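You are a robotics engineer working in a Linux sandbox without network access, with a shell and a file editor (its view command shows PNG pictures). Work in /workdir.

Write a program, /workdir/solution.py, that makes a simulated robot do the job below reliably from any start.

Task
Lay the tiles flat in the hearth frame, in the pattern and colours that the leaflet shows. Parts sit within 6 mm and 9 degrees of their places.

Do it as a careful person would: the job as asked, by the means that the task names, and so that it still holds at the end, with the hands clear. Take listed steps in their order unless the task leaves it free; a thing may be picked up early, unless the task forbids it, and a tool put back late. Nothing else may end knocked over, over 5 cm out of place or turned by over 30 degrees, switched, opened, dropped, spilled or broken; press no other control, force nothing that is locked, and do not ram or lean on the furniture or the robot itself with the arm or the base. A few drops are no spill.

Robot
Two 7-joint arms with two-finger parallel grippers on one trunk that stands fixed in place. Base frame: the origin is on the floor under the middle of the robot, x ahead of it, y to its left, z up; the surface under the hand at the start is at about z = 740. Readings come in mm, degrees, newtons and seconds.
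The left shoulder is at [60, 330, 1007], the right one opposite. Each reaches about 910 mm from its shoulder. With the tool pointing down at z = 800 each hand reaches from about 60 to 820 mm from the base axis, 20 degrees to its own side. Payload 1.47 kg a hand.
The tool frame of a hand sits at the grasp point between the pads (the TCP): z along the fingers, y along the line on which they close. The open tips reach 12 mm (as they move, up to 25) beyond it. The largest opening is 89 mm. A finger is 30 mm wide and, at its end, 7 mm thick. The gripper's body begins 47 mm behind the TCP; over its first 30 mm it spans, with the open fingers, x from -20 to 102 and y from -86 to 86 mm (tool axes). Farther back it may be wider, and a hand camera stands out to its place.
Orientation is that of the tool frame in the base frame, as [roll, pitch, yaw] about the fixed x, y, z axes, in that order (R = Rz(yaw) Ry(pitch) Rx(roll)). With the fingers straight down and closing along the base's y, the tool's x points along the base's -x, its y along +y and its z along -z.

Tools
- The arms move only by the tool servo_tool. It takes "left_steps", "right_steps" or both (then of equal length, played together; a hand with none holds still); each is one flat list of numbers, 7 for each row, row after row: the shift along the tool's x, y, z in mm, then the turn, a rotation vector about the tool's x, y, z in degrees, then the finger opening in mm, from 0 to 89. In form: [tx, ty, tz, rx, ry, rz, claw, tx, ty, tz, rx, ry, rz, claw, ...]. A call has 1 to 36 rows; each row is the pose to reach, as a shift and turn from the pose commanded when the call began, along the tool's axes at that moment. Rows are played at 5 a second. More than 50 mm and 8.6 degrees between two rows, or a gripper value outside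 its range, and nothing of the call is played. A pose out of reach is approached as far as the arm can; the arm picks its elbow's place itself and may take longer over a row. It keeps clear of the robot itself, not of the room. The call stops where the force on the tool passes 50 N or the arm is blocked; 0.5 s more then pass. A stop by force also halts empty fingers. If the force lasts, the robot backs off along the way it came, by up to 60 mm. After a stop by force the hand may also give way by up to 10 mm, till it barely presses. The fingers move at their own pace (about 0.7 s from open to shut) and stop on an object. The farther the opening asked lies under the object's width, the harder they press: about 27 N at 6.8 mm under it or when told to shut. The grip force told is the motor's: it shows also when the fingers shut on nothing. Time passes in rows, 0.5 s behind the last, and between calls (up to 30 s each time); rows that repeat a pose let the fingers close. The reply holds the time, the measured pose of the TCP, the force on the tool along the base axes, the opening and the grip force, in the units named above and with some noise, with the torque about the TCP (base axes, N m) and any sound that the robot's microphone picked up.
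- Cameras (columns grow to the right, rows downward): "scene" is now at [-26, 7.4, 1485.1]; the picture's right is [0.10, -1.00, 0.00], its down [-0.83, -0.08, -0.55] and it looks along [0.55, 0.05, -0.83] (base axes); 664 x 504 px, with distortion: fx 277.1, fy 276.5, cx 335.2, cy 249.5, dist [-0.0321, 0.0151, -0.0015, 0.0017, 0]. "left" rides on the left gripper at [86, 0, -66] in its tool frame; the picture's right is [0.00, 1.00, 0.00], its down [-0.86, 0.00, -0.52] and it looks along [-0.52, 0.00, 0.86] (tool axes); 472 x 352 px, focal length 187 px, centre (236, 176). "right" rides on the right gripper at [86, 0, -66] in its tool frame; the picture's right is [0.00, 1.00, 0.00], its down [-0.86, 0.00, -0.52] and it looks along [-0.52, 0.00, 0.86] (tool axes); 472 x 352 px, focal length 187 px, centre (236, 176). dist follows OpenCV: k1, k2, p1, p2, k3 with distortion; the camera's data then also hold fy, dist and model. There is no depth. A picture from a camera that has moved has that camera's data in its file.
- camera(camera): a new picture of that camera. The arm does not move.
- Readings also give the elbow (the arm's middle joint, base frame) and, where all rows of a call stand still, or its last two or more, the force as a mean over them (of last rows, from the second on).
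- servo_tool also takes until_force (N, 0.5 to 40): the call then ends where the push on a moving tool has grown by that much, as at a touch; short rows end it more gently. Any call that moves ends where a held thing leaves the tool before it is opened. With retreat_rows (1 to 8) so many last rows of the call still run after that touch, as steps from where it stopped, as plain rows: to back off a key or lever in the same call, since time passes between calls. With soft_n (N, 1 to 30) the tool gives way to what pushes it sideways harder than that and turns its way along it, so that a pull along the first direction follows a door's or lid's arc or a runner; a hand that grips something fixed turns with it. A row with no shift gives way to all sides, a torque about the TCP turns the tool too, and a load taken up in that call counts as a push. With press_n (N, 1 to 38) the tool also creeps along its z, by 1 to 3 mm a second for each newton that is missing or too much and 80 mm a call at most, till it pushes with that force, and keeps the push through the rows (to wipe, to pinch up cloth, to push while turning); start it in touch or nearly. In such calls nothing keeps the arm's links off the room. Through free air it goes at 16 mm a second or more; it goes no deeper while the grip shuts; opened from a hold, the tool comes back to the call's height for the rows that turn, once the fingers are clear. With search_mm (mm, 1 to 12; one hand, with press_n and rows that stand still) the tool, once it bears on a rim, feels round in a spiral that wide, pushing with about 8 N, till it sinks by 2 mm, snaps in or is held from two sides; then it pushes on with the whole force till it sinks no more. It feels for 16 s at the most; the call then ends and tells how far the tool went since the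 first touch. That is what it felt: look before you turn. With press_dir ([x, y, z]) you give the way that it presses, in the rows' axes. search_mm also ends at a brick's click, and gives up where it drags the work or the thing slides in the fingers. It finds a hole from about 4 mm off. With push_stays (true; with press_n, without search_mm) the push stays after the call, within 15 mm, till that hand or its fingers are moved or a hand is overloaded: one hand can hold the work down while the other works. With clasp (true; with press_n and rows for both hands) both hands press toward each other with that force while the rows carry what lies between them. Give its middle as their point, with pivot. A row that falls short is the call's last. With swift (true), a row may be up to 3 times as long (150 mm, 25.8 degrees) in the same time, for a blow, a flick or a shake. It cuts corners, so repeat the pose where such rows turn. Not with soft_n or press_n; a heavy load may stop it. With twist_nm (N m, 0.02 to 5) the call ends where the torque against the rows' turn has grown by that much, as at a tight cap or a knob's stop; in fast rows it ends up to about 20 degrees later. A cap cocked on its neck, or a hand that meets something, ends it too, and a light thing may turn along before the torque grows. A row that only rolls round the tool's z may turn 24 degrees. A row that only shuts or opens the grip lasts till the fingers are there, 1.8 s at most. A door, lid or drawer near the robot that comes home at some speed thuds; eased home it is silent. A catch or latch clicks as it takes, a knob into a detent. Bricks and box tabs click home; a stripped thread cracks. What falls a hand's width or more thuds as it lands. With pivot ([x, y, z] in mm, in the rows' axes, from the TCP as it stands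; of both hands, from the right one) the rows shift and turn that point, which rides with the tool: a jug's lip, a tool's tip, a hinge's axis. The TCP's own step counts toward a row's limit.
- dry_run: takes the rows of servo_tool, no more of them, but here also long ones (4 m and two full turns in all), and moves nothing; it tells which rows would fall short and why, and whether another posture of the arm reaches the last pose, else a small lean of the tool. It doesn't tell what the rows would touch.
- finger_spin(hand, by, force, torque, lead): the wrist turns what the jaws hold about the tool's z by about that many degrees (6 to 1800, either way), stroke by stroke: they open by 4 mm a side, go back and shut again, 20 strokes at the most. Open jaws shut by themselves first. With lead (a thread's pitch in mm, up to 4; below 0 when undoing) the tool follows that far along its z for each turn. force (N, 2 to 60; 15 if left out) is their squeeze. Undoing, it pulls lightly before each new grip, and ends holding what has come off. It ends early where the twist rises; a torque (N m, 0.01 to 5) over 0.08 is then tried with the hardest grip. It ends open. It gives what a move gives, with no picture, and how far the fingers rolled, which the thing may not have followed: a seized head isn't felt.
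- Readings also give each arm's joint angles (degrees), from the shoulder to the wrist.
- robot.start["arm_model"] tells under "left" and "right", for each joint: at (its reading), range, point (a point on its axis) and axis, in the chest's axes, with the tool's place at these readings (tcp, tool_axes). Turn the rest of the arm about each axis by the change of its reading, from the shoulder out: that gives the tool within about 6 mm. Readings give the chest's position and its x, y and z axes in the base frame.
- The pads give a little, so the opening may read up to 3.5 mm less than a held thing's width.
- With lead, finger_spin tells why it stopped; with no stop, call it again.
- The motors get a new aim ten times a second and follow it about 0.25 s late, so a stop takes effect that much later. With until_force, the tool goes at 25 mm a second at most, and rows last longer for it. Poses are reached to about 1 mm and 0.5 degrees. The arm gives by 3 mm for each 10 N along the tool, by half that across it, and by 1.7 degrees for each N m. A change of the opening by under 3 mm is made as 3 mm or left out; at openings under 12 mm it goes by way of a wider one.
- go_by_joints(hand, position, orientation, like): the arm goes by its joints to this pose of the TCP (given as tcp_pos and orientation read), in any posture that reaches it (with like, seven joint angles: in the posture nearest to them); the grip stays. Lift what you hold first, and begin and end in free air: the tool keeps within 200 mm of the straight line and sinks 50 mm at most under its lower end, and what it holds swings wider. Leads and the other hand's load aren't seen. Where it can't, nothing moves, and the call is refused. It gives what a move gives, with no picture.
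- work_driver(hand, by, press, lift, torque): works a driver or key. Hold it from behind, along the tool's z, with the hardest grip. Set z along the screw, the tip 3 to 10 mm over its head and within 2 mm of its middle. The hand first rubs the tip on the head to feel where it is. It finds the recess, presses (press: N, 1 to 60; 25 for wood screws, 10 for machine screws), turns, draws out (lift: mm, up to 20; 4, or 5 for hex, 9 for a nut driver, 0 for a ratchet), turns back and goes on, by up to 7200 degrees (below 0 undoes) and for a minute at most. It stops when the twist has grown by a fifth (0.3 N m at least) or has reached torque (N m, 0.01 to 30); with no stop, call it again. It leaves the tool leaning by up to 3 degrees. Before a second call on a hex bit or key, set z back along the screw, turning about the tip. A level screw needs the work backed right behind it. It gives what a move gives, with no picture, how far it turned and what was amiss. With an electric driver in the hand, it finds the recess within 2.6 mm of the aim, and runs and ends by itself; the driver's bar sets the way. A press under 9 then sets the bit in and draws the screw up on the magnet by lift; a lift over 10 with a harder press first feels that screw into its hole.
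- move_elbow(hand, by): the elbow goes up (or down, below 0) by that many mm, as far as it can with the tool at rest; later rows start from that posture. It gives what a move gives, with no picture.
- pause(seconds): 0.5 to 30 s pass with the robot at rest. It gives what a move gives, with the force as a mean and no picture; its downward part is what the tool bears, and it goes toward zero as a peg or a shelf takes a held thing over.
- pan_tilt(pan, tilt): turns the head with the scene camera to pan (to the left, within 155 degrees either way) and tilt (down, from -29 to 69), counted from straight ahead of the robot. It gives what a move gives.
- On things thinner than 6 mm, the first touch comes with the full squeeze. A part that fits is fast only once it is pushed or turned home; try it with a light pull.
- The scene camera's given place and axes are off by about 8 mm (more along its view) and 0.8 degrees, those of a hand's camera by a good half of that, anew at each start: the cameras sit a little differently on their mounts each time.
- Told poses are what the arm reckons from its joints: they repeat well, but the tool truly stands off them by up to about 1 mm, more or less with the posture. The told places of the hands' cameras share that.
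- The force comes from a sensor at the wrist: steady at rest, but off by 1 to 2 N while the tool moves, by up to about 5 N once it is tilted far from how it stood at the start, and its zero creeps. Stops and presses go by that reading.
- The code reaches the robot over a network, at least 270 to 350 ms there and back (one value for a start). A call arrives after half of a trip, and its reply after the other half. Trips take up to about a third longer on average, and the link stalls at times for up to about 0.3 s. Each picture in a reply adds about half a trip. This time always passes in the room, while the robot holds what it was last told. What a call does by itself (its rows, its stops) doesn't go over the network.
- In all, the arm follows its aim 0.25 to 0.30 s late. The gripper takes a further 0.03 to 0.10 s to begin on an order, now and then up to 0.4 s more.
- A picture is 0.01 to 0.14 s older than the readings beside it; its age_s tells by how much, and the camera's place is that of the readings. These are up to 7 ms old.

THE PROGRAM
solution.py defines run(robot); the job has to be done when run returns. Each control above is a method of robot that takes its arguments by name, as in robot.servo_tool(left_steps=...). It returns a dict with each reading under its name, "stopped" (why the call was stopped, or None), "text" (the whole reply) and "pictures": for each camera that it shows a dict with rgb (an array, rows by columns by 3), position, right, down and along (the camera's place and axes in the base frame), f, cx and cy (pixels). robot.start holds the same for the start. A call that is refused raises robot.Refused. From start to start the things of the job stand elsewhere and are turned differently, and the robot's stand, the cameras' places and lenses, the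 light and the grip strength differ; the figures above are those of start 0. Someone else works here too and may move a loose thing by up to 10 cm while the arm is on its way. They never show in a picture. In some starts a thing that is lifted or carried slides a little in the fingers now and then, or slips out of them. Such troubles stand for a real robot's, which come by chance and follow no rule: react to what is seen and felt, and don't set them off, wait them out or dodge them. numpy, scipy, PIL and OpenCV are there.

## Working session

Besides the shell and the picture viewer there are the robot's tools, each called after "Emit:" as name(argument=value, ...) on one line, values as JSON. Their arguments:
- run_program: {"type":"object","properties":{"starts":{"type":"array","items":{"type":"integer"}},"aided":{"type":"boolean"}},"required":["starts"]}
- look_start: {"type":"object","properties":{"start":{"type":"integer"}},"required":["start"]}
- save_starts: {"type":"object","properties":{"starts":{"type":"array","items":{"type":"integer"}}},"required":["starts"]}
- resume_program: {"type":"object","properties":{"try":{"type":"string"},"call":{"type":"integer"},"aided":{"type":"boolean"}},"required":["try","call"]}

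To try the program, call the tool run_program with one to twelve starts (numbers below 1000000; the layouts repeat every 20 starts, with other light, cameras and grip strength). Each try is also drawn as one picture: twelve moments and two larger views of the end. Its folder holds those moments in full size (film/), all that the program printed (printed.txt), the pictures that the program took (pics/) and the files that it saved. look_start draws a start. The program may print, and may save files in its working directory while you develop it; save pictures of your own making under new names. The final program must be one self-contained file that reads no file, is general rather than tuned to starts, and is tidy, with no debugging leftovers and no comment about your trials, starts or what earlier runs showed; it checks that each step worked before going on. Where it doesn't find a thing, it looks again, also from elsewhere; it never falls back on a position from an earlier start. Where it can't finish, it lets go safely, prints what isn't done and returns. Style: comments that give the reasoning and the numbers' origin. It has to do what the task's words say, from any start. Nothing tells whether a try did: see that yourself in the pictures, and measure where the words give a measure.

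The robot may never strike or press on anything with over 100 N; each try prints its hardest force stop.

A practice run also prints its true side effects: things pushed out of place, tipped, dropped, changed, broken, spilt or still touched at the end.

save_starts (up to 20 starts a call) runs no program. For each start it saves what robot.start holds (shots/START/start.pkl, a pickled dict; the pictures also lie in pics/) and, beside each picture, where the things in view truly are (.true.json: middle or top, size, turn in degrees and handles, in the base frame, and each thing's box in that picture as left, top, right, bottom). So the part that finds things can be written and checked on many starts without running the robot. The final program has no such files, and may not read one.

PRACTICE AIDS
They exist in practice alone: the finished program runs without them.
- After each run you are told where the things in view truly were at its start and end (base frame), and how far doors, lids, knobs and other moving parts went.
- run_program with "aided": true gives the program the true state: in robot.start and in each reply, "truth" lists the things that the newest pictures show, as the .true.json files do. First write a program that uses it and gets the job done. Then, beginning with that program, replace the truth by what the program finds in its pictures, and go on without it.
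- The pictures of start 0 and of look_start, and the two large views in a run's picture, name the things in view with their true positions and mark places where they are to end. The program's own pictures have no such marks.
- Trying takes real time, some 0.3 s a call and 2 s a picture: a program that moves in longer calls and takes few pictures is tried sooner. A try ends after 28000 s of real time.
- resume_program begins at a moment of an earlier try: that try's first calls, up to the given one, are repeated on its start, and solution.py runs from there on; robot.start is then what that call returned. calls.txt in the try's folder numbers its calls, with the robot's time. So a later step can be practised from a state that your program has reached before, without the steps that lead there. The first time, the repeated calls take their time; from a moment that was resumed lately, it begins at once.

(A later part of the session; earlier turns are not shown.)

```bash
            # After mishaps chance decides among the near equals, so none is tried for ever.
            cost += RANDOM.uniform(0, 30 * max(0, self.setbacks - 1))
            plans.append((cost + 250, grasp, None, grasp.yaw))
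            for slot in slots if grasp.true else []:
                p = at_height(self.frame.to_base(slot.aim), TRAVEL - 25)
                for extra in range(0, 360, tile.shape.period):
                    yaw = grasp.yaw + self.frame.yaw + slot.yaw + extra - tile.yaw
                    twist = arm.twist(p, yaw)
                    if arm.spare_reach(p) > 3 and abs(twist) < arm.ROLL_LIMIT - 5:
                        swing = abs(twist - arm.twist(grasp.p, grasp.yaw))
                        # With its camera toward the frame's middle the hand sees most of it.
                        inward = heading(yaw) @ (self.frame.p - at_height(p, FLOOR))
                        plans.append((cost + .15 * swing + .1 * apart(p, grasp.p) - .3 * inward
                                      + max(0, abs(twist) - 140), grasp, slot, yaw))
        return sorted(plans, key=lambda plan: plan[0])

    def way_in(self, slot, tiles):
        """Where a tile goes down with the most play near its slot, and where it then is to
        end; None if there is no room."""
        ideal = Tile(slot.colour, self.frame.to_base(slot.aim) + UP * THICK / 2,
                     turn((self.frame.yaw + slot.yaw) * UP))
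        shifts = lattice(*[np.arange(-4, 4.1, .5)] * 2).reshape(-1, 3) @ self.frame.R.T
        play, length = self.clearance(ideal, shifts, tiles), np.linalg.norm(shifts, axis=1)
        if play.max() < .8:
            return None
        entry = shifts[(np.minimum(play, 4) - .1 * length).argmax()]
        end = shifts[(np.minimum(play, .8) - .1 * length).argmax()]
        return ideal.p + entry, ideal.p + end

    def free_spot(self, tile, arm):
        """An open place on the board that this hand reaches, and the one nearer the frame too."""
        spots = self.board.grid[::3, ::3].reshape(-1, 3) + UP * (BOARD + 40)
        spots = spots[self.board.beyond(spots) < -tile.shape.radius - 15]
        room = np.min([self.frame.ring(spots) - OUTER]
                      + [apart(spots, other.p) - other.shape.radius for other in self.others(tile)], 0)
        layer = min(self.arms, key=lambda arm: apart(arm.shoulder, self.frame.p))
        lacking = [max(0, 25 - arm.spare_reach(spot)) * 3 + max(0, 25 - layer.spare_reach(spot))
                   + max(0, 260 - apart(spot, arm.shoulder)) for spot in spots]
        cost = (8 * np.maximum(0, tile.shape.radius + 25 - room) + 3 * np.array(lacking)
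                + .15 * apart(spots, tile.p) + np.maximum(0, self.board.beyond(spots) + 70))
        return at_height(spots[cost.argmin()], BOARD)

    # -------------------------------------------------------------------------------- acting

    def carry_height(self, tile):
        """The TCP's height that takes the held tile over everything else by 10 mm."""
        highest = max([RIM + 7] + [other.top for other in self.others(tile)])
        return highest + 10 + self.arm.p[2] - min(tile.corners[:, 2].min(), self.arm.p[2] - 25)

    def take(self, tile, grasp):
        """Grips a tile and tells whether the hold is true."""
        arm, axis = self.arm, tool_axes(grasp.yaw, grasp.tilt)[:, 2]
        above = grasp.p - axis * (max(tile.top + 6 + tip(grasp.width) - grasp.p[2], 10) / -axis[2])
        arm.travel(above + 12 * UP, grasp.yaw, grasp.tilt, height=0, gap=grasp.opening)
        arm.settle(above, grasp.yaw, grasp.tilt)
        if arm.move(grasp.p, grasp.yaw, grasp.tilt, step=3, hold=2, until_force=4):
            if (grasp.p - arm.p) @ axis > grasp.depth - 2.5:
                raise Mishap(f'a finger came down on something by the {tile.shape.name}')
            arm.move(arm.p - axis * (1 + tip(grasp.width) - tip(grasp.opening)))
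        arm.set_fingers(0)
        if arm.gap < 8 or abs(arm.gap - grasp.width) > 12:
            raise Mishap(f'the fingers missed the {tile.shape.name}')
        arm.holding, tile.checked = tile, False
        self.hold = Body(arm.to_local(tile.p), arm.R.T @ tile.R)
        return grasp.true and abs(arm.gap - grasp.width) < 2.5 and abs(arm.p[2] - grasp.p[2]) < 2

    def carried(self):
        """The held tile, moved to where the hand has it."""
        arm, tile = self.arm, self.arm.holding
        tile.p, tile.R, tile.flat = arm.to_base(self.hold.p), arm.R @ self.hold.R, False
        return tile

    def check_hold(self, view):
        """Measures how the tile sits in the fingers, which fix it only along their closing line."""
        arm, tile = self.arm, self.carried()
        match = Match(tile.colour, [view], self.frame, self.others(tile))
        score = match.scorer(tile.p)

        def likely(p, R):    # sinking looks much like sliding, but has far less room
            pitch = np.degrees(R[:, :, 2] @ arm.R[:, 0] - tile.R[:, 2] @ arm.R[:, 0])
            return score(p, R) - .006 * ((p - tile.p) @ arm.R[:, 2]) ** 2 - .0003 * pitch ** 2

        slides = np.arange(-20, 21)[:, None] * arm.R[:, 0]
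        p, R, _ = climb(likely, tile.p + slides, np.tile(tile.R, (len(slides), 1, 1)),
                        [1.5, 0, 1], [0, 4, 0], 10, arm.R)
        seen = Tile(tile.colour, p, R)
        if match.overlap(seen)[0] < .55 or np.linalg.norm(seen.tilt) > 7:
            raise Mishap(f'the {tile.shape.name} sits askew in the fingers')
        self.hold.p[0] = arm.to_local(p)[0]

    def lay(self, tile, grasp, slot, yaw):
        """Takes the held tile to its slot, lowers it and lets go."""
        arm, others = self.arm, self.others(tile)
        height = self.carry_height(tile)
        # The pads have squared the tile and centred it between them.
        self.hold = Body(self.hold.p * [1, 0, 1], tool_axes(grasp.yaw).T @ tile.R)
        entry, end = self.way_in(slot, others)

        def tcp(place, z):
            return at_height(place - tool_axes(yaw) @ self.hold.p, z)

        # It is let go just over the floor, or higher where a finger would meet a neighbour.
        around = Body(at_height(end, 0), tool_axes(yaw)).to_local(self.ground(end, others))
        across = abs(around[:, 1]) - grasp.width / 2
        under = (abs(around[:, 0]) < 20) & (across > -2) & (across < 17)
        low = max(FLOOR + THICK / 2 + self.hold.p[2] + .8, -around[under, 2].min() + 1.2 + tip(grasp.width))

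        arm.travel(tcp(entry, height), yaw, height=height, step=30, hold=2)
        for _ in range(3):
            view = arm.snap()
            self.check_hold(view)
            frame, fit = fit_hearth([view], self.frame, [t for t in others if self.on_floor(t)], 15,
                                    [tile] + [t for t in others if not self.on_floor(t)])
            if fit < .45 or apart(frame.to_base(slot.aim), self.frame.to_base(slot.aim)) > 5:
                raise Mishap('the frame is not where it was')
            arm.settle(tcp(entry, height - 5), yaw)
            # Coming down on the rim or on a neighbour ends 5 mm too high or more.
            if not arm.feel(tcp(entry, low)) or arm.p[2] < low + 2.5:
                break
            arm.move(at_height(arm.p, height), hold=2)
        else:
            raise Mishap(f'the {tile.shape.name} does not go into its place')
        arm.move(tcp(end, max(low, arm.p[2])), yaw, LEVEL, step=2, hold=2)
        self.carried()
        self.let_go(grasp.width + 8)
        tile.p, tile.R, tile.flat = end, turn((self.frame.yaw + slot.yaw) * UP), True

    def let_go(self, opening):
        arm = self.arm
        arm.holding = None
        arm.set_fingers(opening)
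        arm.move(arm.p - 30 * arm.R[:, 2])

    def set_aside(self):
        """Puts the held tile down on an open part of the board, so that it ends flat."""
        arm, tile = self.arm, self.carried()
        spot, height = self.free_spot(tile, arm), self.carry_height(tile)
        # The hand turns its camera toward the board's inside, and tilts to level the tile.
        yaw = min(range(0, 360, 15), key=lambda yaw: self.awkwardness(arm, spot + 30 * UP, yaw)
                  + .1 * abs(arm.twist(spot, yaw) - arm.twist(arm.p, arm.roll)))
        tilt = LEVEL if tile.on_edge else turn((yaw - arm.roll) * UP) @ (arm.tilt - tile.tilt)
        tilt = tilt * min(1, 15 / max(np.linalg.norm(tilt), 1))
        R = tool_axes(yaw, tilt)
        hanging = self.hold.to_base(tile.shape.corners) @ R.T
        p = at_height(spot - R @ self.hold.p, BOARD + max(-hanging[:, 2].min(), tip(arm.gap)))
        arm.travel(p + 12 * UP, yaw, tilt, height=max(height, p[2] + 40), step=25, hold=2)
        arm.feel(p - 15 * UP)
        self.carried()
        if tile.on_edge:    # one finger sweeps through its top, across its faces, to tip it over
            arm.holding = None
            arm.set_fingers(89)
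            arm.move(at_height(arm.p, tile.top - 7 + tip(89)))
            way = tile.R[:, 2] * np.sign(tile.R[:, 2] @ arm.R[:, 1])
            arm.move(arm.p + 62 * heading(bearing(way)), step=6, until_force=10)
            self.stale = True
        self.let_go(arm.gap + 16)
        tile.p, tile.R, tile.flat = at_height(tile.p, BOARD + THICK / 2), turn(tile.yaw * UP), True

    def drag(self, tile, goal, swing=0):
        """Slides a tile that can't be gripped, with the finger tips pressed on its top. They
        hold on it only a little better than it does on the floor, so it takes a firm press."""
        arm, triangle = self.arm, tile.shape.period == 360
        # Two tips apart can turn a tile too, but a triangle has room for the shut ones only.
        gap, spot = (0, tile.to_base([0, -5, 0])) if triangle else (16, tile.p)
        spot = at_height(spot, tile.top + tip(gap))
        yaw = min((tile.yaw, tile.yaw + 180), key=lambda yaw: self.awkwardness(arm, spot, yaw))
        tilt = arm.lean_for(spot)
        arm.travel(spot + 6 * UP, yaw, tilt, height=0, gap=gap, hold=3)
        tile.checked = False
        if not arm.feel(spot - 16 * UP, force=2):
            raise Mishap(f'the {tile.shape.name} is not where it was')
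        way = at_height(goal - tile.p, 0)
        way *= 1 + 1 / max(np.linalg.norm(way), 2)    # the arm gives by about 1 mm
        press = 8 if triangle else 15
        arm.move(arm.p, hold=3, press_n=press)
        arm.move(arm.p + way, yaw + swing, step=2, hold=2, press_n=press)
        arm.move(arm.p + 30 * UP)
        tile.p = tile.p + way / 2

    def handle(self, tile, slots):
        """Lays a tile in one of the slots, or brings it a step nearer to that."""
        plans = self.plans(tile, slots, self.arms)
        if plans:
            arm, yaw = self.use(plans[0][1].arm), plans[0][1].yaw
        else:
            arm = self.use(min(self.arms, key=lambda arm: apart(arm.shoulder, tile.p)))
            yaw = min(range(0, 360, 30), key=lambda yaw: self.awkwardness(arm, tile.p, yaw))
        self.inspect(tile, yaw)
        if tile in self.seats().values():
            return
        slots = [slot for slot in slots if self.way_in(slot, self.others(tile))]
        plans = self.plans(tile, slots, [arm])
        if not plans:
            shifts = lattice(*[np.arange(-15, 16, 3)] * 2).reshape(-1, 3)
            room = self.clearance(tile, shifts, self.others(tile)) - .1 * np.linalg.norm(shifts, axis=1)
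            self.drag(tile, tile.p + shifts[(room + RANDOM.uniform(0, 1, len(room))).argmax()])
            self.setbacks += 1
            return
        _, grasp, slot, yaw = min(plans, key=lambda plan: plan[0] + .3 * abs(wrap(plan[1].yaw - yaw)))
        if self.take(tile, grasp) and slot:
            self.lay(tile, grasp, slot, yaw)
            self.inspect(tile, yaw)
            if tile in self.seats().values():
                self.setbacks = 0
        else:
            self.set_aside()

    def review(self, tiles):
        """Measures the frame and these tiles in it from close by, from four sides."""
        arm = self.use(min(self.arms, key=lambda arm: apart(arm.shoulder, self.frame.p)))
        views = [arm.look(at_height(self.frame.to_base([x * 45, y * 45, 0]), 925), -90 * arm.sign, lean=22)
                 for x, y in ((1, 1), (-1, 1), (-1, -1), (1, -1))]
        self.track_frame(views, 15)
        for tile in tiles:
            others = self.others(tile)
            found, overlaps = self.locate(Match(tile.colour, views, self.frame, others), tile.p, 6, others)
            if np.median(overlaps) < .55:
                self.tiles.remove(tile)
                raise Mishap(f'a {tile.shape.name} is not where it was')
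            tile.p, tile.R, tile.flat, tile.checked = found.p, found.R, found.flat, True

    def faults(self):
        """The slots whose tile is missing or is not safely within 6 mm and 9 degrees."""
        seats = self.seats()
        return [slot for slot in self.slots if slot not in seats
                or np.any(np.greater(self.frame.error(seats[slot], slot.place, slot.yaw), (4.5, 6.5)))]

    def next_step(self):
        """Does the most urgent thing. Returns False when nothing is left to do."""
        seats = self.seats()
        unlaid = [slot for slot in self.slots if slot not in seats]
        due = [slot for slot in unlaid if slot.colour == unlaid[0].colour]

        strays = [tile for tile in self.tiles if tile not in seats.values() and self.on_frame(tile)]
        if strays:
            tile = max(strays, key=lambda tile: tile.top)
            self.handle(tile, [slot for slot in due if slot.colour == tile.colour])
            return True

        unchecked = [tile for tile in seats.values() if not tile.checked]
        if unchecked:
            self.review(unchecked)
            return True

        faults = self.faults()
        for slot, tile in seats.items():    # a tile off its aim would crowd the next ones
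            off, askew = self.frame.error(tile, slot.aim, slot.yaw)
            crowding = unlaid and (off > 2.2 or askew > 3.5) and self.nudges.get(slot, 0) < 2
            if crowding or slot in faults and self.nudges.get(slot, 0) < 5:
                self.nudges[slot] = self.nudges.get(slot, 0) + 1
                self.use(max(self.arms, key=lambda arm: min(arm.spare_reach(tile.p), 20) + (arm is self.arm)))
                self.drag(tile, self.frame.to_base(slot.aim),
                          wrap(self.frame.yaw + slot.yaw - tile.yaw, tile.shape.period))
                self.inspect(tile, self.arm.roll)
                return True

        if not due:
            return False
        loose = [tile for tile in self.tiles if tile.colour == due[0].colour and tile not in seats.values()]
        if not loose:
            raise Mishap(f'no loose {SHAPES[due[0].colour].name} is in sight')
        due = [slot for slot in due if self.way_in(slot, self.tiles)]
        if not due:
            self.nudges.clear()
            raise Mishap('the laid tiles leave no room for the next')

        def rank(tile):    # those that can reach the fewest slots first, before these are gone
            plans = self.plans(tile, due, self.arms)
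            choice = len({plan[2] for plan in plans if plan[2]})
            return (plans[0][0] if plans else 2000) + 80 * (choice or len(due))

        self.handle(min(loose, key=rank), due)
        return True

    def recover(self):
        """Frees the hand, setting down what it holds, and lifts it clear."""
        arm = self.arm
        if arm.holding:
            try:
                self.set_aside()
            except Mishap as mishap:
                print(f'Setback: {mishap}.')
        if arm.holding:
            arm.feel(at_height(arm.p, TABLE + 15))
        arm.holding = None
        arm.set_fingers(arm.gap + 10)
        arm.move(arm.in_reach(at_height(arm.p, max(arm.p[2], TRAVEL)), arm.tilt))
        if self.setbacks > 1:
            arm.park()

    def work(self):
        # 13 tiles take 13 steps; the rest is for slips and for tiles that are moved.
        confirmed = False
        for _ in range(120):
            try:
                if self.stale:
                    self.survey()
                if self.next_step():
                    confirmed = False
                elif confirmed:
                    return
                else:
                    self.review(list(self.seats().values()))
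                    confirmed = True
            except Mishap as mishap:
                print(f'Setback: {mishap}.')
                self.stale, confirmed = True, False
                self.setbacks += 1
                if self.setbacks > 12:
                    return
                with suppress(Mishap):
                    self.recover()


def run(robot):
    job = Job(robot)
    try:
        job.get_ready()
        job.work()
    except (Mishap, robot.Refused) as trouble:
        print(f'Stopping: {trouble}.')
    if job.arm:
        with suppress(Mishap, robot.Refused):
            job.recover()
        with suppress(Mishap, robot.Refused):
            job.arm.park()
    faults = [SHAPES[slot.colour].name for slot in job.faults()]
    if not job.slots:
        print('Not done: no tile is laid.')
    elif faults:
        print(f'Not done: missing or out of place: {", ".join(faults)}.')
    else:
        print('All 13 tiles lie in their places.')
E
sed -i 's/^from functools/from contextlib import suppress\nfrom functools/' parts/1_geometry.py
cat > parts/9_dev.py <<'E'


# ---- development wrapper (not part of the final program)
import pickle as _pk, time as _tm, copy as _cp, traceback as _tb
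_REC=[]; _TXT=open('trace.txt','w'); _ST={'n':0,'truth':[],'t':0}
def _say(*a):
    _TXT.write(f"[{_ST['n']} t{_ST['t']:.0f}] "+' '.join(str(x) for x in a)+'\n'); _TXT.flush()
class _Proxy:
    def __init__(s,r): s.r=r; s.start=r.start; s.Refused=r.Refused
    def __getattr__(s,name):
        f=getattr(s.r,name)
        def call(**kw):
            _ST['n']+=1; r=f(**kw); _ST['t']=r.get('time',_ST['t'])
            if name=='camera':
                for p in r['pictures'].values(): p['n']=_ST['n']; p['truth']=r.get('truth')
                _ST['truth']=r.get('truth') or []
            if r.get('stopped') and 'as much' not in r['stopped']: _say('STOP',r['stopped'][:150])
            return r
        return call
def _v(v): return dict(pic={k:x for k,x in v.picture.items() if k!='rgb'},eye=v.eye,axes=v.axes,gap=v.gap,white=v.white_,offset=v.offset)
def _t(t): return (t.colour,t.p.copy(),t.R.copy(),t.flat)
def _s(t): return f"{t.colour} {t.p.round(1)} yaw {t.yaw:.1f} tilt {np.linalg.norm(t.tilt):.0f} {'flat' if t.flat else 'ODD'}"
_N={'black':'square','red':'oblong','cream':'triangle','blue':'centre','green':'spare'}
def _true(t,views):
    T=[u for v in views[::-1] for u in (v.picture.get('truth') or []) if u['name']==_N[t.colour]+' tile']
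    if not T: return ''
    def c(u): return np.array(u['centre'])+[0,0,.5]+(13.3*heading(u['yaw']+45) if t.colour=='cream' else 0)
    u=min(T,key=lambda u:apart(c(u),t.p)); y=u['yaw']-(45 if t.colour=='cream' else 0)
    return f"| err {(t.p-c(u)).round(1)} {wrap(t.yaw-y,t.shape.period):.1f} truetilt {u['tilt']}"
_i=View.__init__
def _init(s,picture,white=(1,1,1),*a,**k): s.white_=np.array(white); _i(s,picture,white,*a,**k)
View.__init__=_init
def _wrap(cls,name,after=None,before=None):
    f=getattr(cls,name) if cls else globals()[name]
    def g(*a,**k):
        t0=_tm.process_time(); b=before(*a,**k) if before else None
        r=f(*a,**k)
        if after: after(r,b,_tm.process_time()-t0,*a,**k)
        return r
    setattr(cls,name,g) if cls else globals().__setitem__(name,g)
_CL=[]
_wrap(None,'climb',lambda r,b,dt,*a,**k:_CL.append(r))
def _loc(r,b,dt,s,match,near,spread,others):
    fl,fr=_CL[-2:]; fr_=Tile(match.colour,*fr[:2])
    _say('  locate',len(match.views),_s(r[0]),'ov',np.round(r[1],2),f'flat {fl[2]:.2f} free {fr[2]:.2f} (tilt {np.linalg.norm(fr_.tilt):.0f} dz {fr[0][2]-fl[0][2]:.1f})',_true(r[0],match.views),f'{dt:.1f}s')
    _REC.append(dict(kind='locate',n=_ST['n'],colour=match.colour,views=[_v(v) for v in match.views],near=near.copy(),spread=spread,others=[_t(t) for t in others],frame=(s.frame.p,s.frame.yaw),board=s.board,out=_t(r[0])))
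_wrap(Job,'locate',_loc)
def _fh(r,b,dt,views,frame,laid,spread,hiding=()):
    _say('  hearth',len(views),spread,'moved',(r[0].p-frame.p)[:2].round(1),f'{r[0].yaw-frame.yaw:.1f} fit {r[1]:.2f} {dt:.1f}s')
    _REC.append(dict(kind='hearth',n=_ST['n'],views=[_v(v) for v in views],frame=(frame.p,frame.yaw),laid=b[0],spread=spread,hiding=b[1]))
_wrap(None,'fit_hearth',_fh,lambda views,frame,laid,spread,hiding=():([_t(t) for t in laid],[_t(t) for t in hiding]))
_wrap(None,'fit_rim',lambda r,b,dt,views,frame,*a,**k:_say('  rim',r[0].p[:2].round(1),f'{r[0].yaw:.2f}',r[1].round(2),[(int((abs(m)<1).sum()),len(m)) for m in r[2]]))
_wrap(None,'find_empty_frame',lambda r,b,dt,*a:_say('empty frame',r and (r.p.round(1),round(r.yaw,1)),f'{dt:.1f}s',[round(c[2],2) for c in _CL[-6:]]))
_wrap(None,'centre_votes',lambda r,b,dt,*a:_say('votes',r))
_wrap(Job,'calibrate',lambda r,b,dt,s,arm,first:_say('calibrated',arm.side,arm.offset.round(1),arm.white.round(2)))
def _hb(s,view):
    t=s.carried(); _REC.append(dict(kind='hold',n=_ST['n'],views=[_v(view)],tile=_t(t),others=[_t(o) for o in s.others(t)],frame=(s.frame.p,s.frame.yaw),arm=(s.arm.p,s.arm.R))); return t.p.copy()
def _ha(r,b,dt,s,view):
    t=s.arm.holding; p,R,sc=_CL[-1]; seen=Tile(t.colour,p,R)
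    _say('  hold',((p-b)@s.arm.R).round(1),f'pitch {np.linalg.norm(seen.tilt):.1f} score {sc:.2f} ov',np.round(Match(t.colour,[view],s.frame,s.others(t)).overlap(seen),2),'gap',s.arm.gap,_true(seen,[view]))
_wrap(Job,'check_hold',_ha,_hb)
_wrap(Job,'survey',lambda r,b,dt,s:_say('survey done',len(s.tiles),f'{dt:.0f}s'),lambda s:_say('SURVEY'))
_wrap(Job,'handle',None,lambda s,t,slots:_say('HANDLE',_s(t),len(slots)))
_wrap(Job,'review',None,lambda s,t:_say('REVIEW',len(t)))
_wrap(Job,'take',lambda r,b,dt,s,t,g:_say('  taken',r,'gap',s.arm.gap,'off',(s.arm.p-g.p).round(1)),lambda s,t,g:_say('  take',g.arm.side,f'cost {g.cost:.0f}',g.p.round(1),f'yaw {g.yaw:.0f} twist {g.arm.twist(g.p,g.yaw):.0f}',g.tilt.round(0)[:2],f'w {g.width:.1f} open {g.opening:.0f} depth {g.depth:.1f}',g.true))
_wrap(Job,'lay',None,lambda s,t,g,slot,yaw:_say('  lay',np.round(slot.aim[:2],1),f'yaw {yaw:.0f}'))
_wrap(Job,'inspect',lambda r,b,dt,s,t,yaw:[_say('  SEAT',sl.colour,(s.frame.to_local(t.p)-sl.aim)[:2].round(1),np.round(s.frame.error(t,sl.aim,sl.yaw),1)) for sl,u in s.seats().items() if u is t])
_wrap(Job,'set_aside',None,lambda s:_say('  ASIDE'))
_wrap(Job,'drag',None,lambda s,t,goal,swing=0:_say('DRAG',_s(t),(goal-t.p)[:2].round(1),round(swing,1)))
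_wrap(Arm,'feel',lambda r,b,dt,s,p,force=3:_say('  feel',r,(s.p-p).round(1)))
_print=print
def print(*a): _say('PRINT',*a); _print(*a)
_run=run
def run(robot):
    try: _run(_Proxy(robot))
    except Exception: _say(_tb.format_exc()); raise
    finally:
        B={}
        for r in _REC:
            if 'board' in r: r['board']=B.setdefault(id(r['board']),(r['board'].grid[0,0],np.float16(r['board'].distance)))
        _pk.dump(_REC,open('rec.pkl','wb')); _say('cpu',round(_tm.process_time()))
E
cat > mk.sh <<'E'
#!/bin/sh
cd /workdir; cat parts/[1-4]_*.py > final.py
if [ "$1" = final ]; then cp final.py solution.py; else cat final.py parts/9_dev.py $1 > solution.py; fi
python3 -m py_compile solution.py && wc -l final.py; python3 -m pyflakes final.py 2>/dev/null
E
chmod +x mk.sh; ./mk.sh
cat > ev2.py <<'E'
import pickle,time
exec(open('final.py').read())
from truth import things
for s in range(19):
    d=pickle.load(open(f'shots/{s}/start.pkl','rb'));F=[t for t in things(s) if t['name']=='hearth frame'][0]['centre']
    p=d['pictures']['scene'];t=time.time();f=find_empty_frame(View(p),(500,0),340)
    print(s,f and ((f.p-F)[:2].round(),round(f.yaw,1)),round(time.time()-t,1),f and centre_votes(View(p,floor_colour(View(p),f))))
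E
python3 ev2.py
```

```text
1359 final.py
0 (array([-9.,  7.]), 0.3) 0.3 [43  0]
1 (array([-7., -7.]), 0.0) 0.3 [56  0]
2 (array([13., -1.]), 0.1) 0.3 [62  0]
3 (array([-11.,   8.]), -0.1) 0.3 [101   0]
4 (array([7., 8.]), 0.1) 0.3 [88  0]
5 (array([-6., -4.]), -0.2) 0.3 [85  0]
6 (array([-4., 10.]), 0.2) 0.3 [125   0]
7 (array([10., 10.]), -0.0) 0.3 [92  0]
8 (array([  1., -10.]), 0.1) 0.3 [130   0]
9 (array([ 8., -5.]), 0.7) 0.3 [42  0]
10 (array([-3.,  7.]), 0.1) 0.3 [78  0]
11 (array([10., -7.]), 0.3) 0.3 [129   0]
12 (array([ 7., -2.]), -2.3) 0.3 [30  1]
13 (array([ 12., -10.]), -0.9) 0.3 [35  0]
14 (array([ 7., 14.]), 0.8) 0.3 [33  0]
15 (array([ 2., -5.]), -1.0) 0.3 [48  0]
16 (array([-3.,  8.]), -0.8) 0.3 [41  0]
17 (array([0., 6.]), 0.2) 0.3 [94  0]
18 (array([ 2., -4.]), 0.4) 0.3 [26  0]
```

Emit:
run_program(starts=[6,0], aided=true)

```text
start 6: the program ran to its end; ended at 181 s after 85 calls; force stops 0; side effects: none; picture: runs/010_start6/film.png
truly, at the start (base frame, mm): square tile middle [329.0, 0.0, 758.0], turned -101.0 degrees; oblong tile middle [278.0, 351.0, 758.0], turned -88.0 degrees; triangle tile middle [331.0, -83.0, 758.0], turned 72.0 degrees; square tile middle [248.0, -95.0, 758.0], turned 23.0 degrees; oblong tile middle [365.0, 325.0, 758.0], turned -85.0 degrees; triangle tile middle [251.0, 141.0, 758.0], turned 80.0 degrees; square tile middle [435.0, -13.0, 758.0], turned -85.0 degrees; oblong tile middle [440.0, 325.0, 758.0], turned -92.0 degrees; triangle tile middle [559.0, 8.0, 758.0], turned -134.0 degrees; square tile middle [266.0, -24.0, 758.0], turned 79.0 degrees; oblong tile middle [538.0, 366.0, 758.0], turned -85.0 degrees; triangle tile middle [508.0, -89.0, 758.0], turned -94.0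 degrees; centre tile middle [550.0, 90.0, 758.0], turned -90.0 degrees; hearth frame middle [390.0, 140.0, 761.0], turned -90.0 degrees; folded orange t-shirt middle [451.0, -307.0, 769.0], turned -89.0 degrees; spare tile middle [550.0, 190.0, 758.0], turned -86.0 degrees
truly, at the end (base frame, mm): square tile middle [329.0, 0.0, 758.0], turned -101.0 degrees; oblong tile middle [278.0, 351.0, 758.0], turned -88.0 degrees; triangle tile middle [331.0, -83.0, 758.0], turned 72.0 degrees; square tile middle [248.0, -95.0, 758.0], turned 23.0 degrees; oblong tile middle [365.0, 325.0, 758.0], turned -85.0 degrees; triangle tile middle [251.0, 141.0, 758.0], turned 80.0 degrees; square tile middle [435.0, -13.0, 758.0], turned -85.0 degrees; oblong tile middle [440.0, 325.0, 758.0], turned -92.0 degrees; triangle tile middle [559.0, 8.0, 758.0], turned -134.0 degrees; square tile middle [266.0, -24.0, 758.0], turned 79.0 degrees; oblong tile middle [538.0, 366.0, 758.0], turned -85.0 degrees; triangle tile middle [508.0, -89.0, 758.0], turned -94.0 degrees; centre tile middle [550.0, 90.0, 758.0], turned -90.0 degrees; orange t-shirt middle [408.0, 587.0, 788.0], its own corners (two of the hem, then the upper outer ends) [[416.0, 493.0, 747.0], [389.0, 597.0, 746.0], [537.0, 506.0, 756.0], [348.0, 518.0, 745.0]], the middle of its top edge [440.0, 697.0, 749.0], 12% lying open; folded orange t-shirt middle [451.0, -307.0, 769.0], turned -89.0 degrees; laundry tote middle [430.0, 595.0, 782.0], turned -90.0 degrees
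Stopping: the right hand's camera can't be calibrated on the frame.
Not done: no tile is laid.

start 0: the program ran to its end; ended at 1616 s after 841 calls; force stops 0; side effects: none; picture: runs/010_start0/film.png
truly, at the start (base frame, mm): square tile middle [349.0, -93.0, 758.0], turned -5.0 degrees; oblong tile middle [533.0, 209.0, 758.0], turned -110.0 degrees; triangle tile middle [463.0, -164.0, 758.0], turned -85.0 degrees; square tile middle [348.0, -240.0, 758.0], turned 121.0 degrees; oblong tile middle [465.0, 175.0, 758.0], turned -85.0 degrees; triangle tile middle [463.0, -239.0, 758.0], turned -92.0 degrees; square tile middle [535.0, -163.0, 758.0], turned -85.0 degrees; oblong tile middle [618.0, 269.0, 756.0], turned -80.0 degrees; triangle tile middle [639.0, -170.0, 758.0], turned 171.0 degrees; square tile middle [350.0, -172.0, 758.0], turned -129.0 degrees; oblong tile middle [652.0, 151.0, 758.0], turned 61.0 degrees; triangle tile middle [608.0, -239.0, 758.0], turned -94.0 degrees; centre tile middle [650.0, -60.0, 758.0], turned -90.0 degrees; hearth frame middle [490.0, -10.0, 761.0], turned -90.0 degrees; folded orange t-shirt middle [551.0, -458.0, 769.0], turned -89.0 degrees; tiling board middle [625.0, -10.0, 746.0], turned -90.0 degrees
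truly, at the end (base frame, mm): square tile middle [349.0, -93.0, 758.0], turned -5.0 degrees; oblong tile middle [533.0, 209.0, 758.0], turned -110.0 degrees; triangle tile middle [463.0, -164.0, 758.0], turned -85.0 degrees; square tile middle [552.0, -70.0, 771.0], turned -90.0 degrees; oblong tile middle [465.0, 175.0, 758.0], turned -85.0 degrees; triangle tile middle [463.0, -239.0, 758.0], turned -92.0 degrees; square tile middle [431.0, -71.0, 771.0], turned -90.0 degrees; oblong tile middle [618.0, 269.0, 756.0], turned -80.0 degrees; triangle tile middle [639.0, -170.0, 758.0], turned 171.0 degrees; square tile middle [429.0, 52.0, 771.0], turned -90.0 degrees; oblong tile middle [652.0, 151.0, 758.0], turned 61.0 degrees; triangle tile middle [660.0, -219.0, 758.0], turned -96.0 degrees; centre tile middle [650.0, -60.0, 758.0], turned -90.0 degrees; orange t-shirt middle [508.0, 437.0, 788.0], its own corners (two of the hem, then the upper outer ends) [[516.0, 343.0, 747.0], [489.0, 447.0, 746.0], [637.0, 356.0, 756.0], [448.0, 367.0, 745.0]], the middle of its top edge [540.0, 547.0, 749.0], 12% lying open; laundry tote middle [530.0, 445.0, 782.0], turned -90.0 degrees; folded orange t-shirt middle [551.0, -459.0, 769.0], turned -89.0 degrees
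The leaflet shows a blue centre.
Setback: the square does not go into its place.
Setback: the square does not go into its place.
Setback: the fingers missed the square.
Setback: the square does not go into its place.
Setback: the square does not go into its place.
Setback: the square sits askew in the fingers.
Setback: a finger came down on something by the square.
Setback: the right arm fell short of [430.  60. 833.].
Setback: the fingers missed the square.
Setback: the square is not where it was.
Setback: the square is not where it was.
Setback: the fingers missed the square.
Setback: the square is not where it was.
Setback: the fingers missed the square.
Setback: a finger came down on something by the square.
Setback: a finger came down on something by the square.
Setback: a finger came down on something by the square.
Setback: the square is not where it was.
Not done: missing or out of place: square, oblong, oblong, oblong, oblong, triangle, triangle, triangle, triangle, blue centre.
```

```bash
cd /workdir; cat runs/010_start6/trace.txt | cut -c1-220 | head -12; head -90 runs/010_start0/trace.txt | cut -c1-200; ls runs/010_start6/pics | head -30 | tr '\n' ' '
```

```text
[5 t8] empty frame (array([387., 150., 765.]), -0.3) 0.3s [np.float32(0.16), np.float32(0.49), np.float32(0.49), np.float32(0.5), np.float32(0.49), np.float32(0.2)]
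[5 t8] votes [118   0]
[7 t14] empty frame (array([382.8, 148. , 765. ]), -1.2) 0.1s [np.float32(0.18), np.float32(0.48), np.float32(0.5), np.float32(0.5), np.float32(0.5), np.float32(0.49)]
[9 t21]   feel True [-0.1  0.4 14.7]
[24 t47]   rim [390.6 140.1] -0.23 [ 0.6   7.5  -4.88  0.    0.06 -0.04] [(64, 64), (21, 41), (37, 37), (57, 57), (26, 40), (47, 52), (34, 41)]
[26 t56] empty frame (array([386.4, 140.3, 765. ]), 0.8) 0.1s [np.float32(0.18), np.float32(0.33), np.float32(0.5), np.float32(0.5), np.float32(0.5), np.float32(0.46)]
[28 t63]   feel True [ 0.5  0.  15.2]
[43 t88]   rim [390.6 140.3] -0.22 [ 0.45  7.52 -5.23  0.03  0.12 -0.07] [(64, 64), (26, 37), (36, 37), (58, 58), (18, 36), (53, 55), (40, 41)]
[45 t96] empty frame (array([384.6, 148.5, 765. ]), -0.9) 0.1s [np.float32(0.19), np.float32(0.48), np.float32(0.48), np.float32(0.49), np.float32(0.48), np.float32(0.48)]
[47 t104]   feel True [-0.1 -0.5 14.9]
[62 t129]   rim [390.5 140.1] -0.18 [ 0.68  7.37 -5.01 -0.05  0.01 -0.09] [(64, 64), (37, 43), (38, 38), (57, 57), (20, 38), (52, 52), (24, 39)]
[64 t137] empty frame (array([383.4, 148.8, 765. ]), -0.8) 0.1s [np.float32(0.15), np.float32(0.18), np.float32(0.48), np.float32(0.48), np.float32(0.48), np.float32(0.47)]
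[5 t10] empty frame (array([480.9,  -2.5, 765. ]), -0.6) 0.3s [np.float32(0.2), np.float32(0.24), np.float32(0.47), np.float32(0.47), np.float32(0.47), np.float32(0.24)]
[5 t10] votes [79  0]
[7 t16] empty frame (array([485.2, -11. , 765. ]), 1.3) 0.1s [np.float32(0.17), np.float32(0.51), np.float32(0.54), np.float32(0.54), np.float32(0.54), np.float32(0.54)]
[9 t22]   feel True [ 0.5  0.3 14.9]
[24 t47]   rim [490.8  -8.6] 0.11 [-0.08  4.08 -4.96  0.06 -0.46 -0.19] [(57, 57), (31, 32), (46, 46), (52, 57), (32, 32), (39, 49), (43, 45)]
[24 t47] calibrated left [ 0.   0.  -0.1] [0.8  1.07 1.13]
[28 t59] empty frame (array([487.8, -11.8, 765. ]), 1.2) 0.1s [np.float32(0.21), np.float32(0.46), np.float32(0.54), np.float32(0.54), np.float32(0.54), np.float32(0.42)]
[30 t66]   feel True [ 0.4  0.  15. ]
[45 t90]   rim [491.5 -10.2] -0.22 [-0.69  0.51 -1.66 -0.42 -0.1  -0.34] [(60, 60), (27, 38), (26, 36), (52, 56), (27, 33), (45, 50), (39, 39)]
[45 t90] calibrated right [ 0.7 -1.6  0. ] [1.03 1.03 0.93]
[45 t90] PRINT The leaflet shows a blue centre.
[45 t90] SURVEY
[55 t108]   hearth 5 120 moved [0.  0.5] -0.1 fit 0.92 3.2s
[55 t108]   locate 5 black [ 535.2 -161.9  758.5] yaw -85.9 tilt 0 flat ov [0.89 0.81 0.75] flat 0.57 free 0.61 (tilt 19 dz 4.5) | err [0.2 1.1 0. ] -0.9 truetilt 0 0.4s
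[55 t108]   locate 5 black [ 743.1 -166.2  790.5] yaw 177.0 tilt 80 ODD ov [0.48 0.84] flat -0.10 free 0.06 (tilt 80 dz 32.0) | err [208.1  -3.2  32. ] -8.0 truetilt 0 0.4s
[55 t108]   locate 5 black [ 748.7 -103.6  787.1] yaw 11.8 tilt 72 ODD ov [0.54 0.4 ] flat -0.26 free 0.02 (tilt 72 dz 28.6) | err [213.7  59.4  28.6] 6.8 truetilt 0 0.5s
[55 t108]   locate 5 black [ 346.3 -238.   764.4] yaw 120.4 tilt 31 ODD ov [0.79 0.84] flat 0.41 free 0.41 (tilt 31 dz 5.9) | err [-1.7  2.   5.9] -0.6 truetilt 0 0.4s
[55 t108]   locate 5 black [ 349.5 -168.4  768.9] yaw 141.4 tilt 18 ODD ov [0.76 0.8 ] flat 0.47 free 0.51 (tilt 18 dz 10.4) | err [-0.5  3.6 10.4] 0.4 truetilt 0 0.4s
[55 t108]   locate 5 red [466.2 177.1 758.5] yaw 94.6 tilt 0 flat ov [0.92 0.97 0.96] flat 0.66 free 0.67 (tilt 5 dz 3.1) | err [1.2 2.1 0. ] -0.4 truetilt 0 0.8s
[55 t108]   locate 5 red [534.8 210.9 758.5] yaw 69.8 tilt 0 flat ov [0.98 0.95] flat 0.53 free 0.54 (tilt 2 dz 5.3) | err [1.8 1.9 0. ] -0.2 truetilt 0 0.8s
[55 t108]   locate 5 red [ 789.7 -139.6  760.7] yaw -20.4 tilt 42 ODD ov [0.54 0.63] flat 0.01 free 0.09 (tilt 42 dz 2.2) | err [ 137.7 -290.6    2.2] -81.4 truetilt 0 0.8s
[55 t108]   locate 5 red [654.8 152.  758.5] yaw -118.8 tilt 0 flat ov [0.94 0.95 0.94] flat 0.60 free 0.60 (tilt 3 dz 2.3) | err [2.8 1.  0. ] 0.2 truetilt 0 0.8s
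[55 t108]   locate 5 cream [ 471.2 -247.7  758.5] yaw -137.1 tilt 0 flat ov [0.84 0.87 0.89] flat 0.70 free 0.73 (tilt 6 dz 6.0) | err [-0.9  1.   0. ] -0.1 truetilt 0 0.3s
[55 t108]   locate 5 cream [ 472.5 -171.1  758.5] yaw -130.9 tilt 0 flat ov [0.86 0.84 0.88] flat 0.80 free 0.84 (tilt 6 dz 5.1) | err [-0.7  1.4  0. ] -0.9 truetilt 0 0.3s
[55 t108]   locate 5 cream [ 630.7 -176.   758.5] yaw 125.4 tilt 0 flat ov [0.89 0.91 0.83] flat 0.80 free 0.83 (tilt 9 dz 4.7) | err [2.4 1.8 0. ] -0.6 truetilt 0 0.3s
[55 t108]   locate 5 cream [ 617.3 -248.3  758.5] yaw -139.0 tilt 0 flat ov [0.92 0.91] flat 0.50 free 0.52 (tilt 12 dz 0.1) | err [0.6 0.7 0. ] -0.0 truetilt 0 0.3s
[55 t108]   locate 5 blue [651.7 -58.9 758.5] yaw 90.2 tilt 0 flat ov [0.89 0.89 0.89] flat 0.45 free 0.46 (tilt 7 dz 4.5) | err [1.7 1.1 0. ] 0.2 truetilt 0 0.7s
[55 t108]   locate 5 green [652.2  41.3 758.5] yaw 3.6 tilt 0 flat ov [0.92 0.95 0.9 ] flat 0.59 free 0.60 (tilt 5 dz 2.2) | err [2.2 1.3 0. ] -0.4 truetilt 0 0.7s
[55 t108] survey done 14 13s
[55 t108] HANDLE black [ 535.2 -161.9  758.5] yaw -85.9 tilt 0 flat 4
[59 t127]   locate 2 black [ 535.3 -160.9  758.5] yaw -85.1 tilt 0 flat ov [0.98 0.83] flat 0.92 free 0.95 (tilt 17 dz 3.0) | err [0.3 2.1 0. ] -0.1 truetilt 0 0.6s
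[59 t127]   take right cost 0 [ 535.3 -160.9  783.7] yaw 95 twist 75 [ 0. -0.] w 39.0 open 51 depth 5.5 True
[65 t138]   taken True gap 39.2 off [0.5 0.2 0.4]
[65 t138]   lay [ 62.5 -62.5] yaw 450
[67 t140]   hold [-3.8 -0.   0.8] pitch 4.5 score 0.72 ov [0.95] gap 39.2 | err [-0.7 -1.5 -0.8] 0.6 truetilt 0
[67 t140]   hearth 1 15 moved [-0.6  2.4] -0.3 fit 0.92 0.3s
[71 t152]   feel True [-0.5  0.5  4.1]
[73 t154]   hold [1.2 0.  0.9] pitch 1.3 score 0.71 ov [0.9] gap 39.2 | err [-0.9  0.1 -1.6] 0.1 truetilt 0
[73 t154]   hearth 1 15 moved [-0.6  2. ] -0.6 fit 0.92 0.3s
[76 t164]   feel True [0.1 0.1 4.7]
[78 t166]   hold [0.2 0.  0.5] pitch 2.8 score 0.69 ov [0.9] gap 39.2 | err [-1.   0.1 -0.3] 0.1 truetilt 0
[78 t166]   hearth 1 15 moved [-0.5  2.8] -0.5 fit 0.92 0.3s
[82 t178]   feel True [-0.5  0.4  3.6]
[83 t179] PRINT Setback: the square does not go into its place.
[83 t179]   ASIDE
[85 t185]   feel True [ 0.   0.9 15. ]
[89 t191] SURVEY
[99 t204]   hearth 5 120 moved [-0.1  0.4] -0.3 fit 0.93 3.8s
[99 t204]   locate 5 black [ 742.2 -113.   781.4] yaw 163.6 tilt 49 ODD ov [0.39 0.51 0.45] flat -0.25 free -0.00 (tilt 49 dz 22.9) | err [194.2  91.   22.9] -1.4 truetilt 0 0.4s
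[99 t204]   locate 5 black [ 745.9 -167.9  787. ] yaw -6.7 tilt 82 ODD ov [0.44 0.59] flat -0.13 free 0.03 (tilt 82 dz 28.5) | err [197.9  36.1  28.5] 8.3 truetilt 0 0.4s
[99 t204]   locate 5 black [ 343.7 -240.2  759.5] yaw 31.9 tilt 5 ODD ov [0.82 0.93] flat 0.38 free 0.38 (tilt 5 dz 1.0) | err [-4.3 -0.2  1. ] 0.9 truetilt 0 0.4s
[99 t204]   locate 5 black [ 348.6 -168.7  764. ] yaw 137.0 tilt 15 ODD ov [0.79 0.83 0.85] flat 0.44 free 0.48 (tilt 15 dz 5.5) | err [-1.4  3.3  5.5] -4.0 truetilt 0 0.4s
[99 t204]   locate 5 black [ 621.  -285.   775.8] yaw -173.4 tilt 84 ODD ov [0.72] flat 0.12 free 0.21 (tilt 84 dz 17.3) | err [ 73.  -81.   17.3] 21.6 truetilt 0 0.5s
[99 t204]   locate 5 red [618.5 270.  758.5] yaw 100.0 tilt 16 ODD ov [0.97 0.95] flat 0.38 free 0.39 (tilt 16 dz 0.0) | err [0.5 1.  2. ] -0.0 truetilt 14 0.8s
[99 t204]   locate 5 cream [ 669.5 -229.   758.5] yaw -140.9 tilt 0 flat ov [0.9  0.91 0.93] flat 0.70 free 0.71 (tilt 9 dz 1.5) | err [1.1 0.3 0. ] 0.1 truetilt 0 0.3s
[99 t204] survey done 14 8s
[99 t204] HANDLE black [ 546.9 -203.8  758.5] yaw -105.0 tilt 0 flat 4
[103 t219]   locate 2 black [ 548.3 -201.6  758.5] yaw 164.8 tilt 0 flat ov [0.96 0.86] flat 0.95 free 0.96 (tilt 11 dz 1.3) | err [0.3 2.4 0. ] -0.2 truetilt 0 0.6s
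[103 t219]   take right cost 0 [ 548.3 -201.6  783.7] yaw 75 twist 60 [ 0. -0.] w 39.0 open 51 depth 5.5 True
[109 t230]   taken True gap 39.2 off [ 0.5 -0.3  0.4]
[109 t230]   lay [ 62.5 -62.5] yaw 90
[111 t232]   hold [-3.9 -0.   0.8] pitch 0.7 score 0.67 ov [0.9] gap 39.2 | err [-0.8 -1.1 -0.8] 0.1 truetilt 0
[111 t232]   hearth 1 15 moved [-0.5  2.1] -0.4 fit 0.91 0.3s
[114 t241]   feel True [0.5 0.1 5.2]
[116 t243]   hold [-0.4  0.   1. ] pitch 2.6 score 0.68 ov [0.91] gap 38.8 | err [-0.2 -1.3 -1.1] -0.5 truetilt 0
[116 t243]   hearth 1 15 moved [-0.8  1.9] -0.5 fit 0.91 0.3s
[118 t250]   feel True [0.6 0.1 5.1]
[120 t251]   hold [-0.   0.   1.2] pitch 0.8 score 0.68 ov [0.9] gap 38.8 | err [-1.  -1.2 -1.2] 0.0 truetilt 0
[120 t251]   hearth 1 15 moved [-0.5  0.9] -0.5 fit 0.91 0.3s
[122 t258]   feel True [-0.6 -0.8  3.7]
[123 t260] PRINT Setback: the square does not go into its place.
[123 t260]   ASIDE
[125 t265]   feel True [ 0.7  0.6 18.1]
[131 t274] SURVEY
[141 t289]   hearth 5 120 moved [0.2 0.4] -0.3 fit 0.91 4.0s
[141 t289]   locate 5 black [ 735.4 -107.   794.8] yaw -173.3 tilt 77 ODD ov [0.45] flat -0.32 free -0.01 (tilt 77 dz 36.3) | err [187.4  95.   36.3] 21.7 truetilt 0 0.5s
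[141 t289]   locate 5 black [ 747.4 -168.8  786.2] yaw -179.1 tilt 89 ODD ov [0.43 0.77] flat -0.06 free 0.05 (tilt 89 dz 27.7) | err [199.4  33.2  27.7] 15.9 truetilt 0 0.5s
[141 t289]   locate 5 black [ 642.6 -288.   778.9] yaw 170.1 tilt 53 ODD ov [0.71] flat 0.17 free 0.25 (tilt 53 dz 20.4) | err [ 94.6 -86.   20.4] 5.1 truetilt 0 0.5s
[141 t289]   locate 5 black [ 592.7 -284.6  783. ] yaw 15.0 tilt 88 ODD ov [0.78] flat 0.10 free 0.19 (tilt 88 dz 24.5) | err [ 44.7 -82.6  24.5] 30.0 truetilt 0 0.5s
[141 t289]   locate 5 red [619.4 270.2 757.4] yaw 100.5 tilt 14 ODD ov [0.94 0.95] flat 0.34 free 0.36 (tilt 14 dz -1.1) | err [1.4 1.2 0.9] 0.5 truetilt 14 0.9s
[141 t289] survey done 14 8s
[141 t289] HANDLE black [ 547.4 -204.   758.5] yaw 165.0 tilt 0 flat 4
[145 t303]   locate 2 black [ 549.4 -201.3  758.5] yaw -104.8 tilt 0 flat ov [0.96 0.86] flat 0.94 free 0.95 (tilt 14 dz 2.1) | err [1.4 0.7 0. ] 0.2 truetilt 0 0.6s
[145 t303]   take right cost 0 [ 549.4 -201.3  783.7] yaw -15 twist -30 [ 0. -0.] w 39.0 open 51 depth 5.5 True
[149 t311]   taken True gap 38.8 off [ 0.8 -0.3  0.6]
[149 t311]   lay [-62.5 -62.5] yaw 360
[151 t314]   hold [-2.3  0.  -0.7] pitch 3.1 score 0.82 ov [0.82] gap 38.8 | err [-1.9  1.4  0.1] 0.1 truetilt 1
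[151 t314]   hearth 1 15 moved [2.3 1.4] -0.1 fit 0.95 0.4s
[153 t323]   feel False [ 0.5  0.4 -0.1]
[160 t331]   hearth 2 8 moved [1.8 1.3] -0.0 fit 0.97 0.7s
000_left.json 000_left.png 000_right.json 000_right.png 000_scene.json 000_scene.png 006_scene.json 006_scene.png 009_right.json 009_right.png 015_right.json 015_right.png 018_right.json 018_right.png 020_right.json 020_right.png 023_right.json 023_right.png 025_right.json 025_right.png 028_right.json 028_right.png 030_right.json 030_right.png 033_right.json 033_right.png 039_right.json 039_right.png 042_right.json 042_right.png 
```

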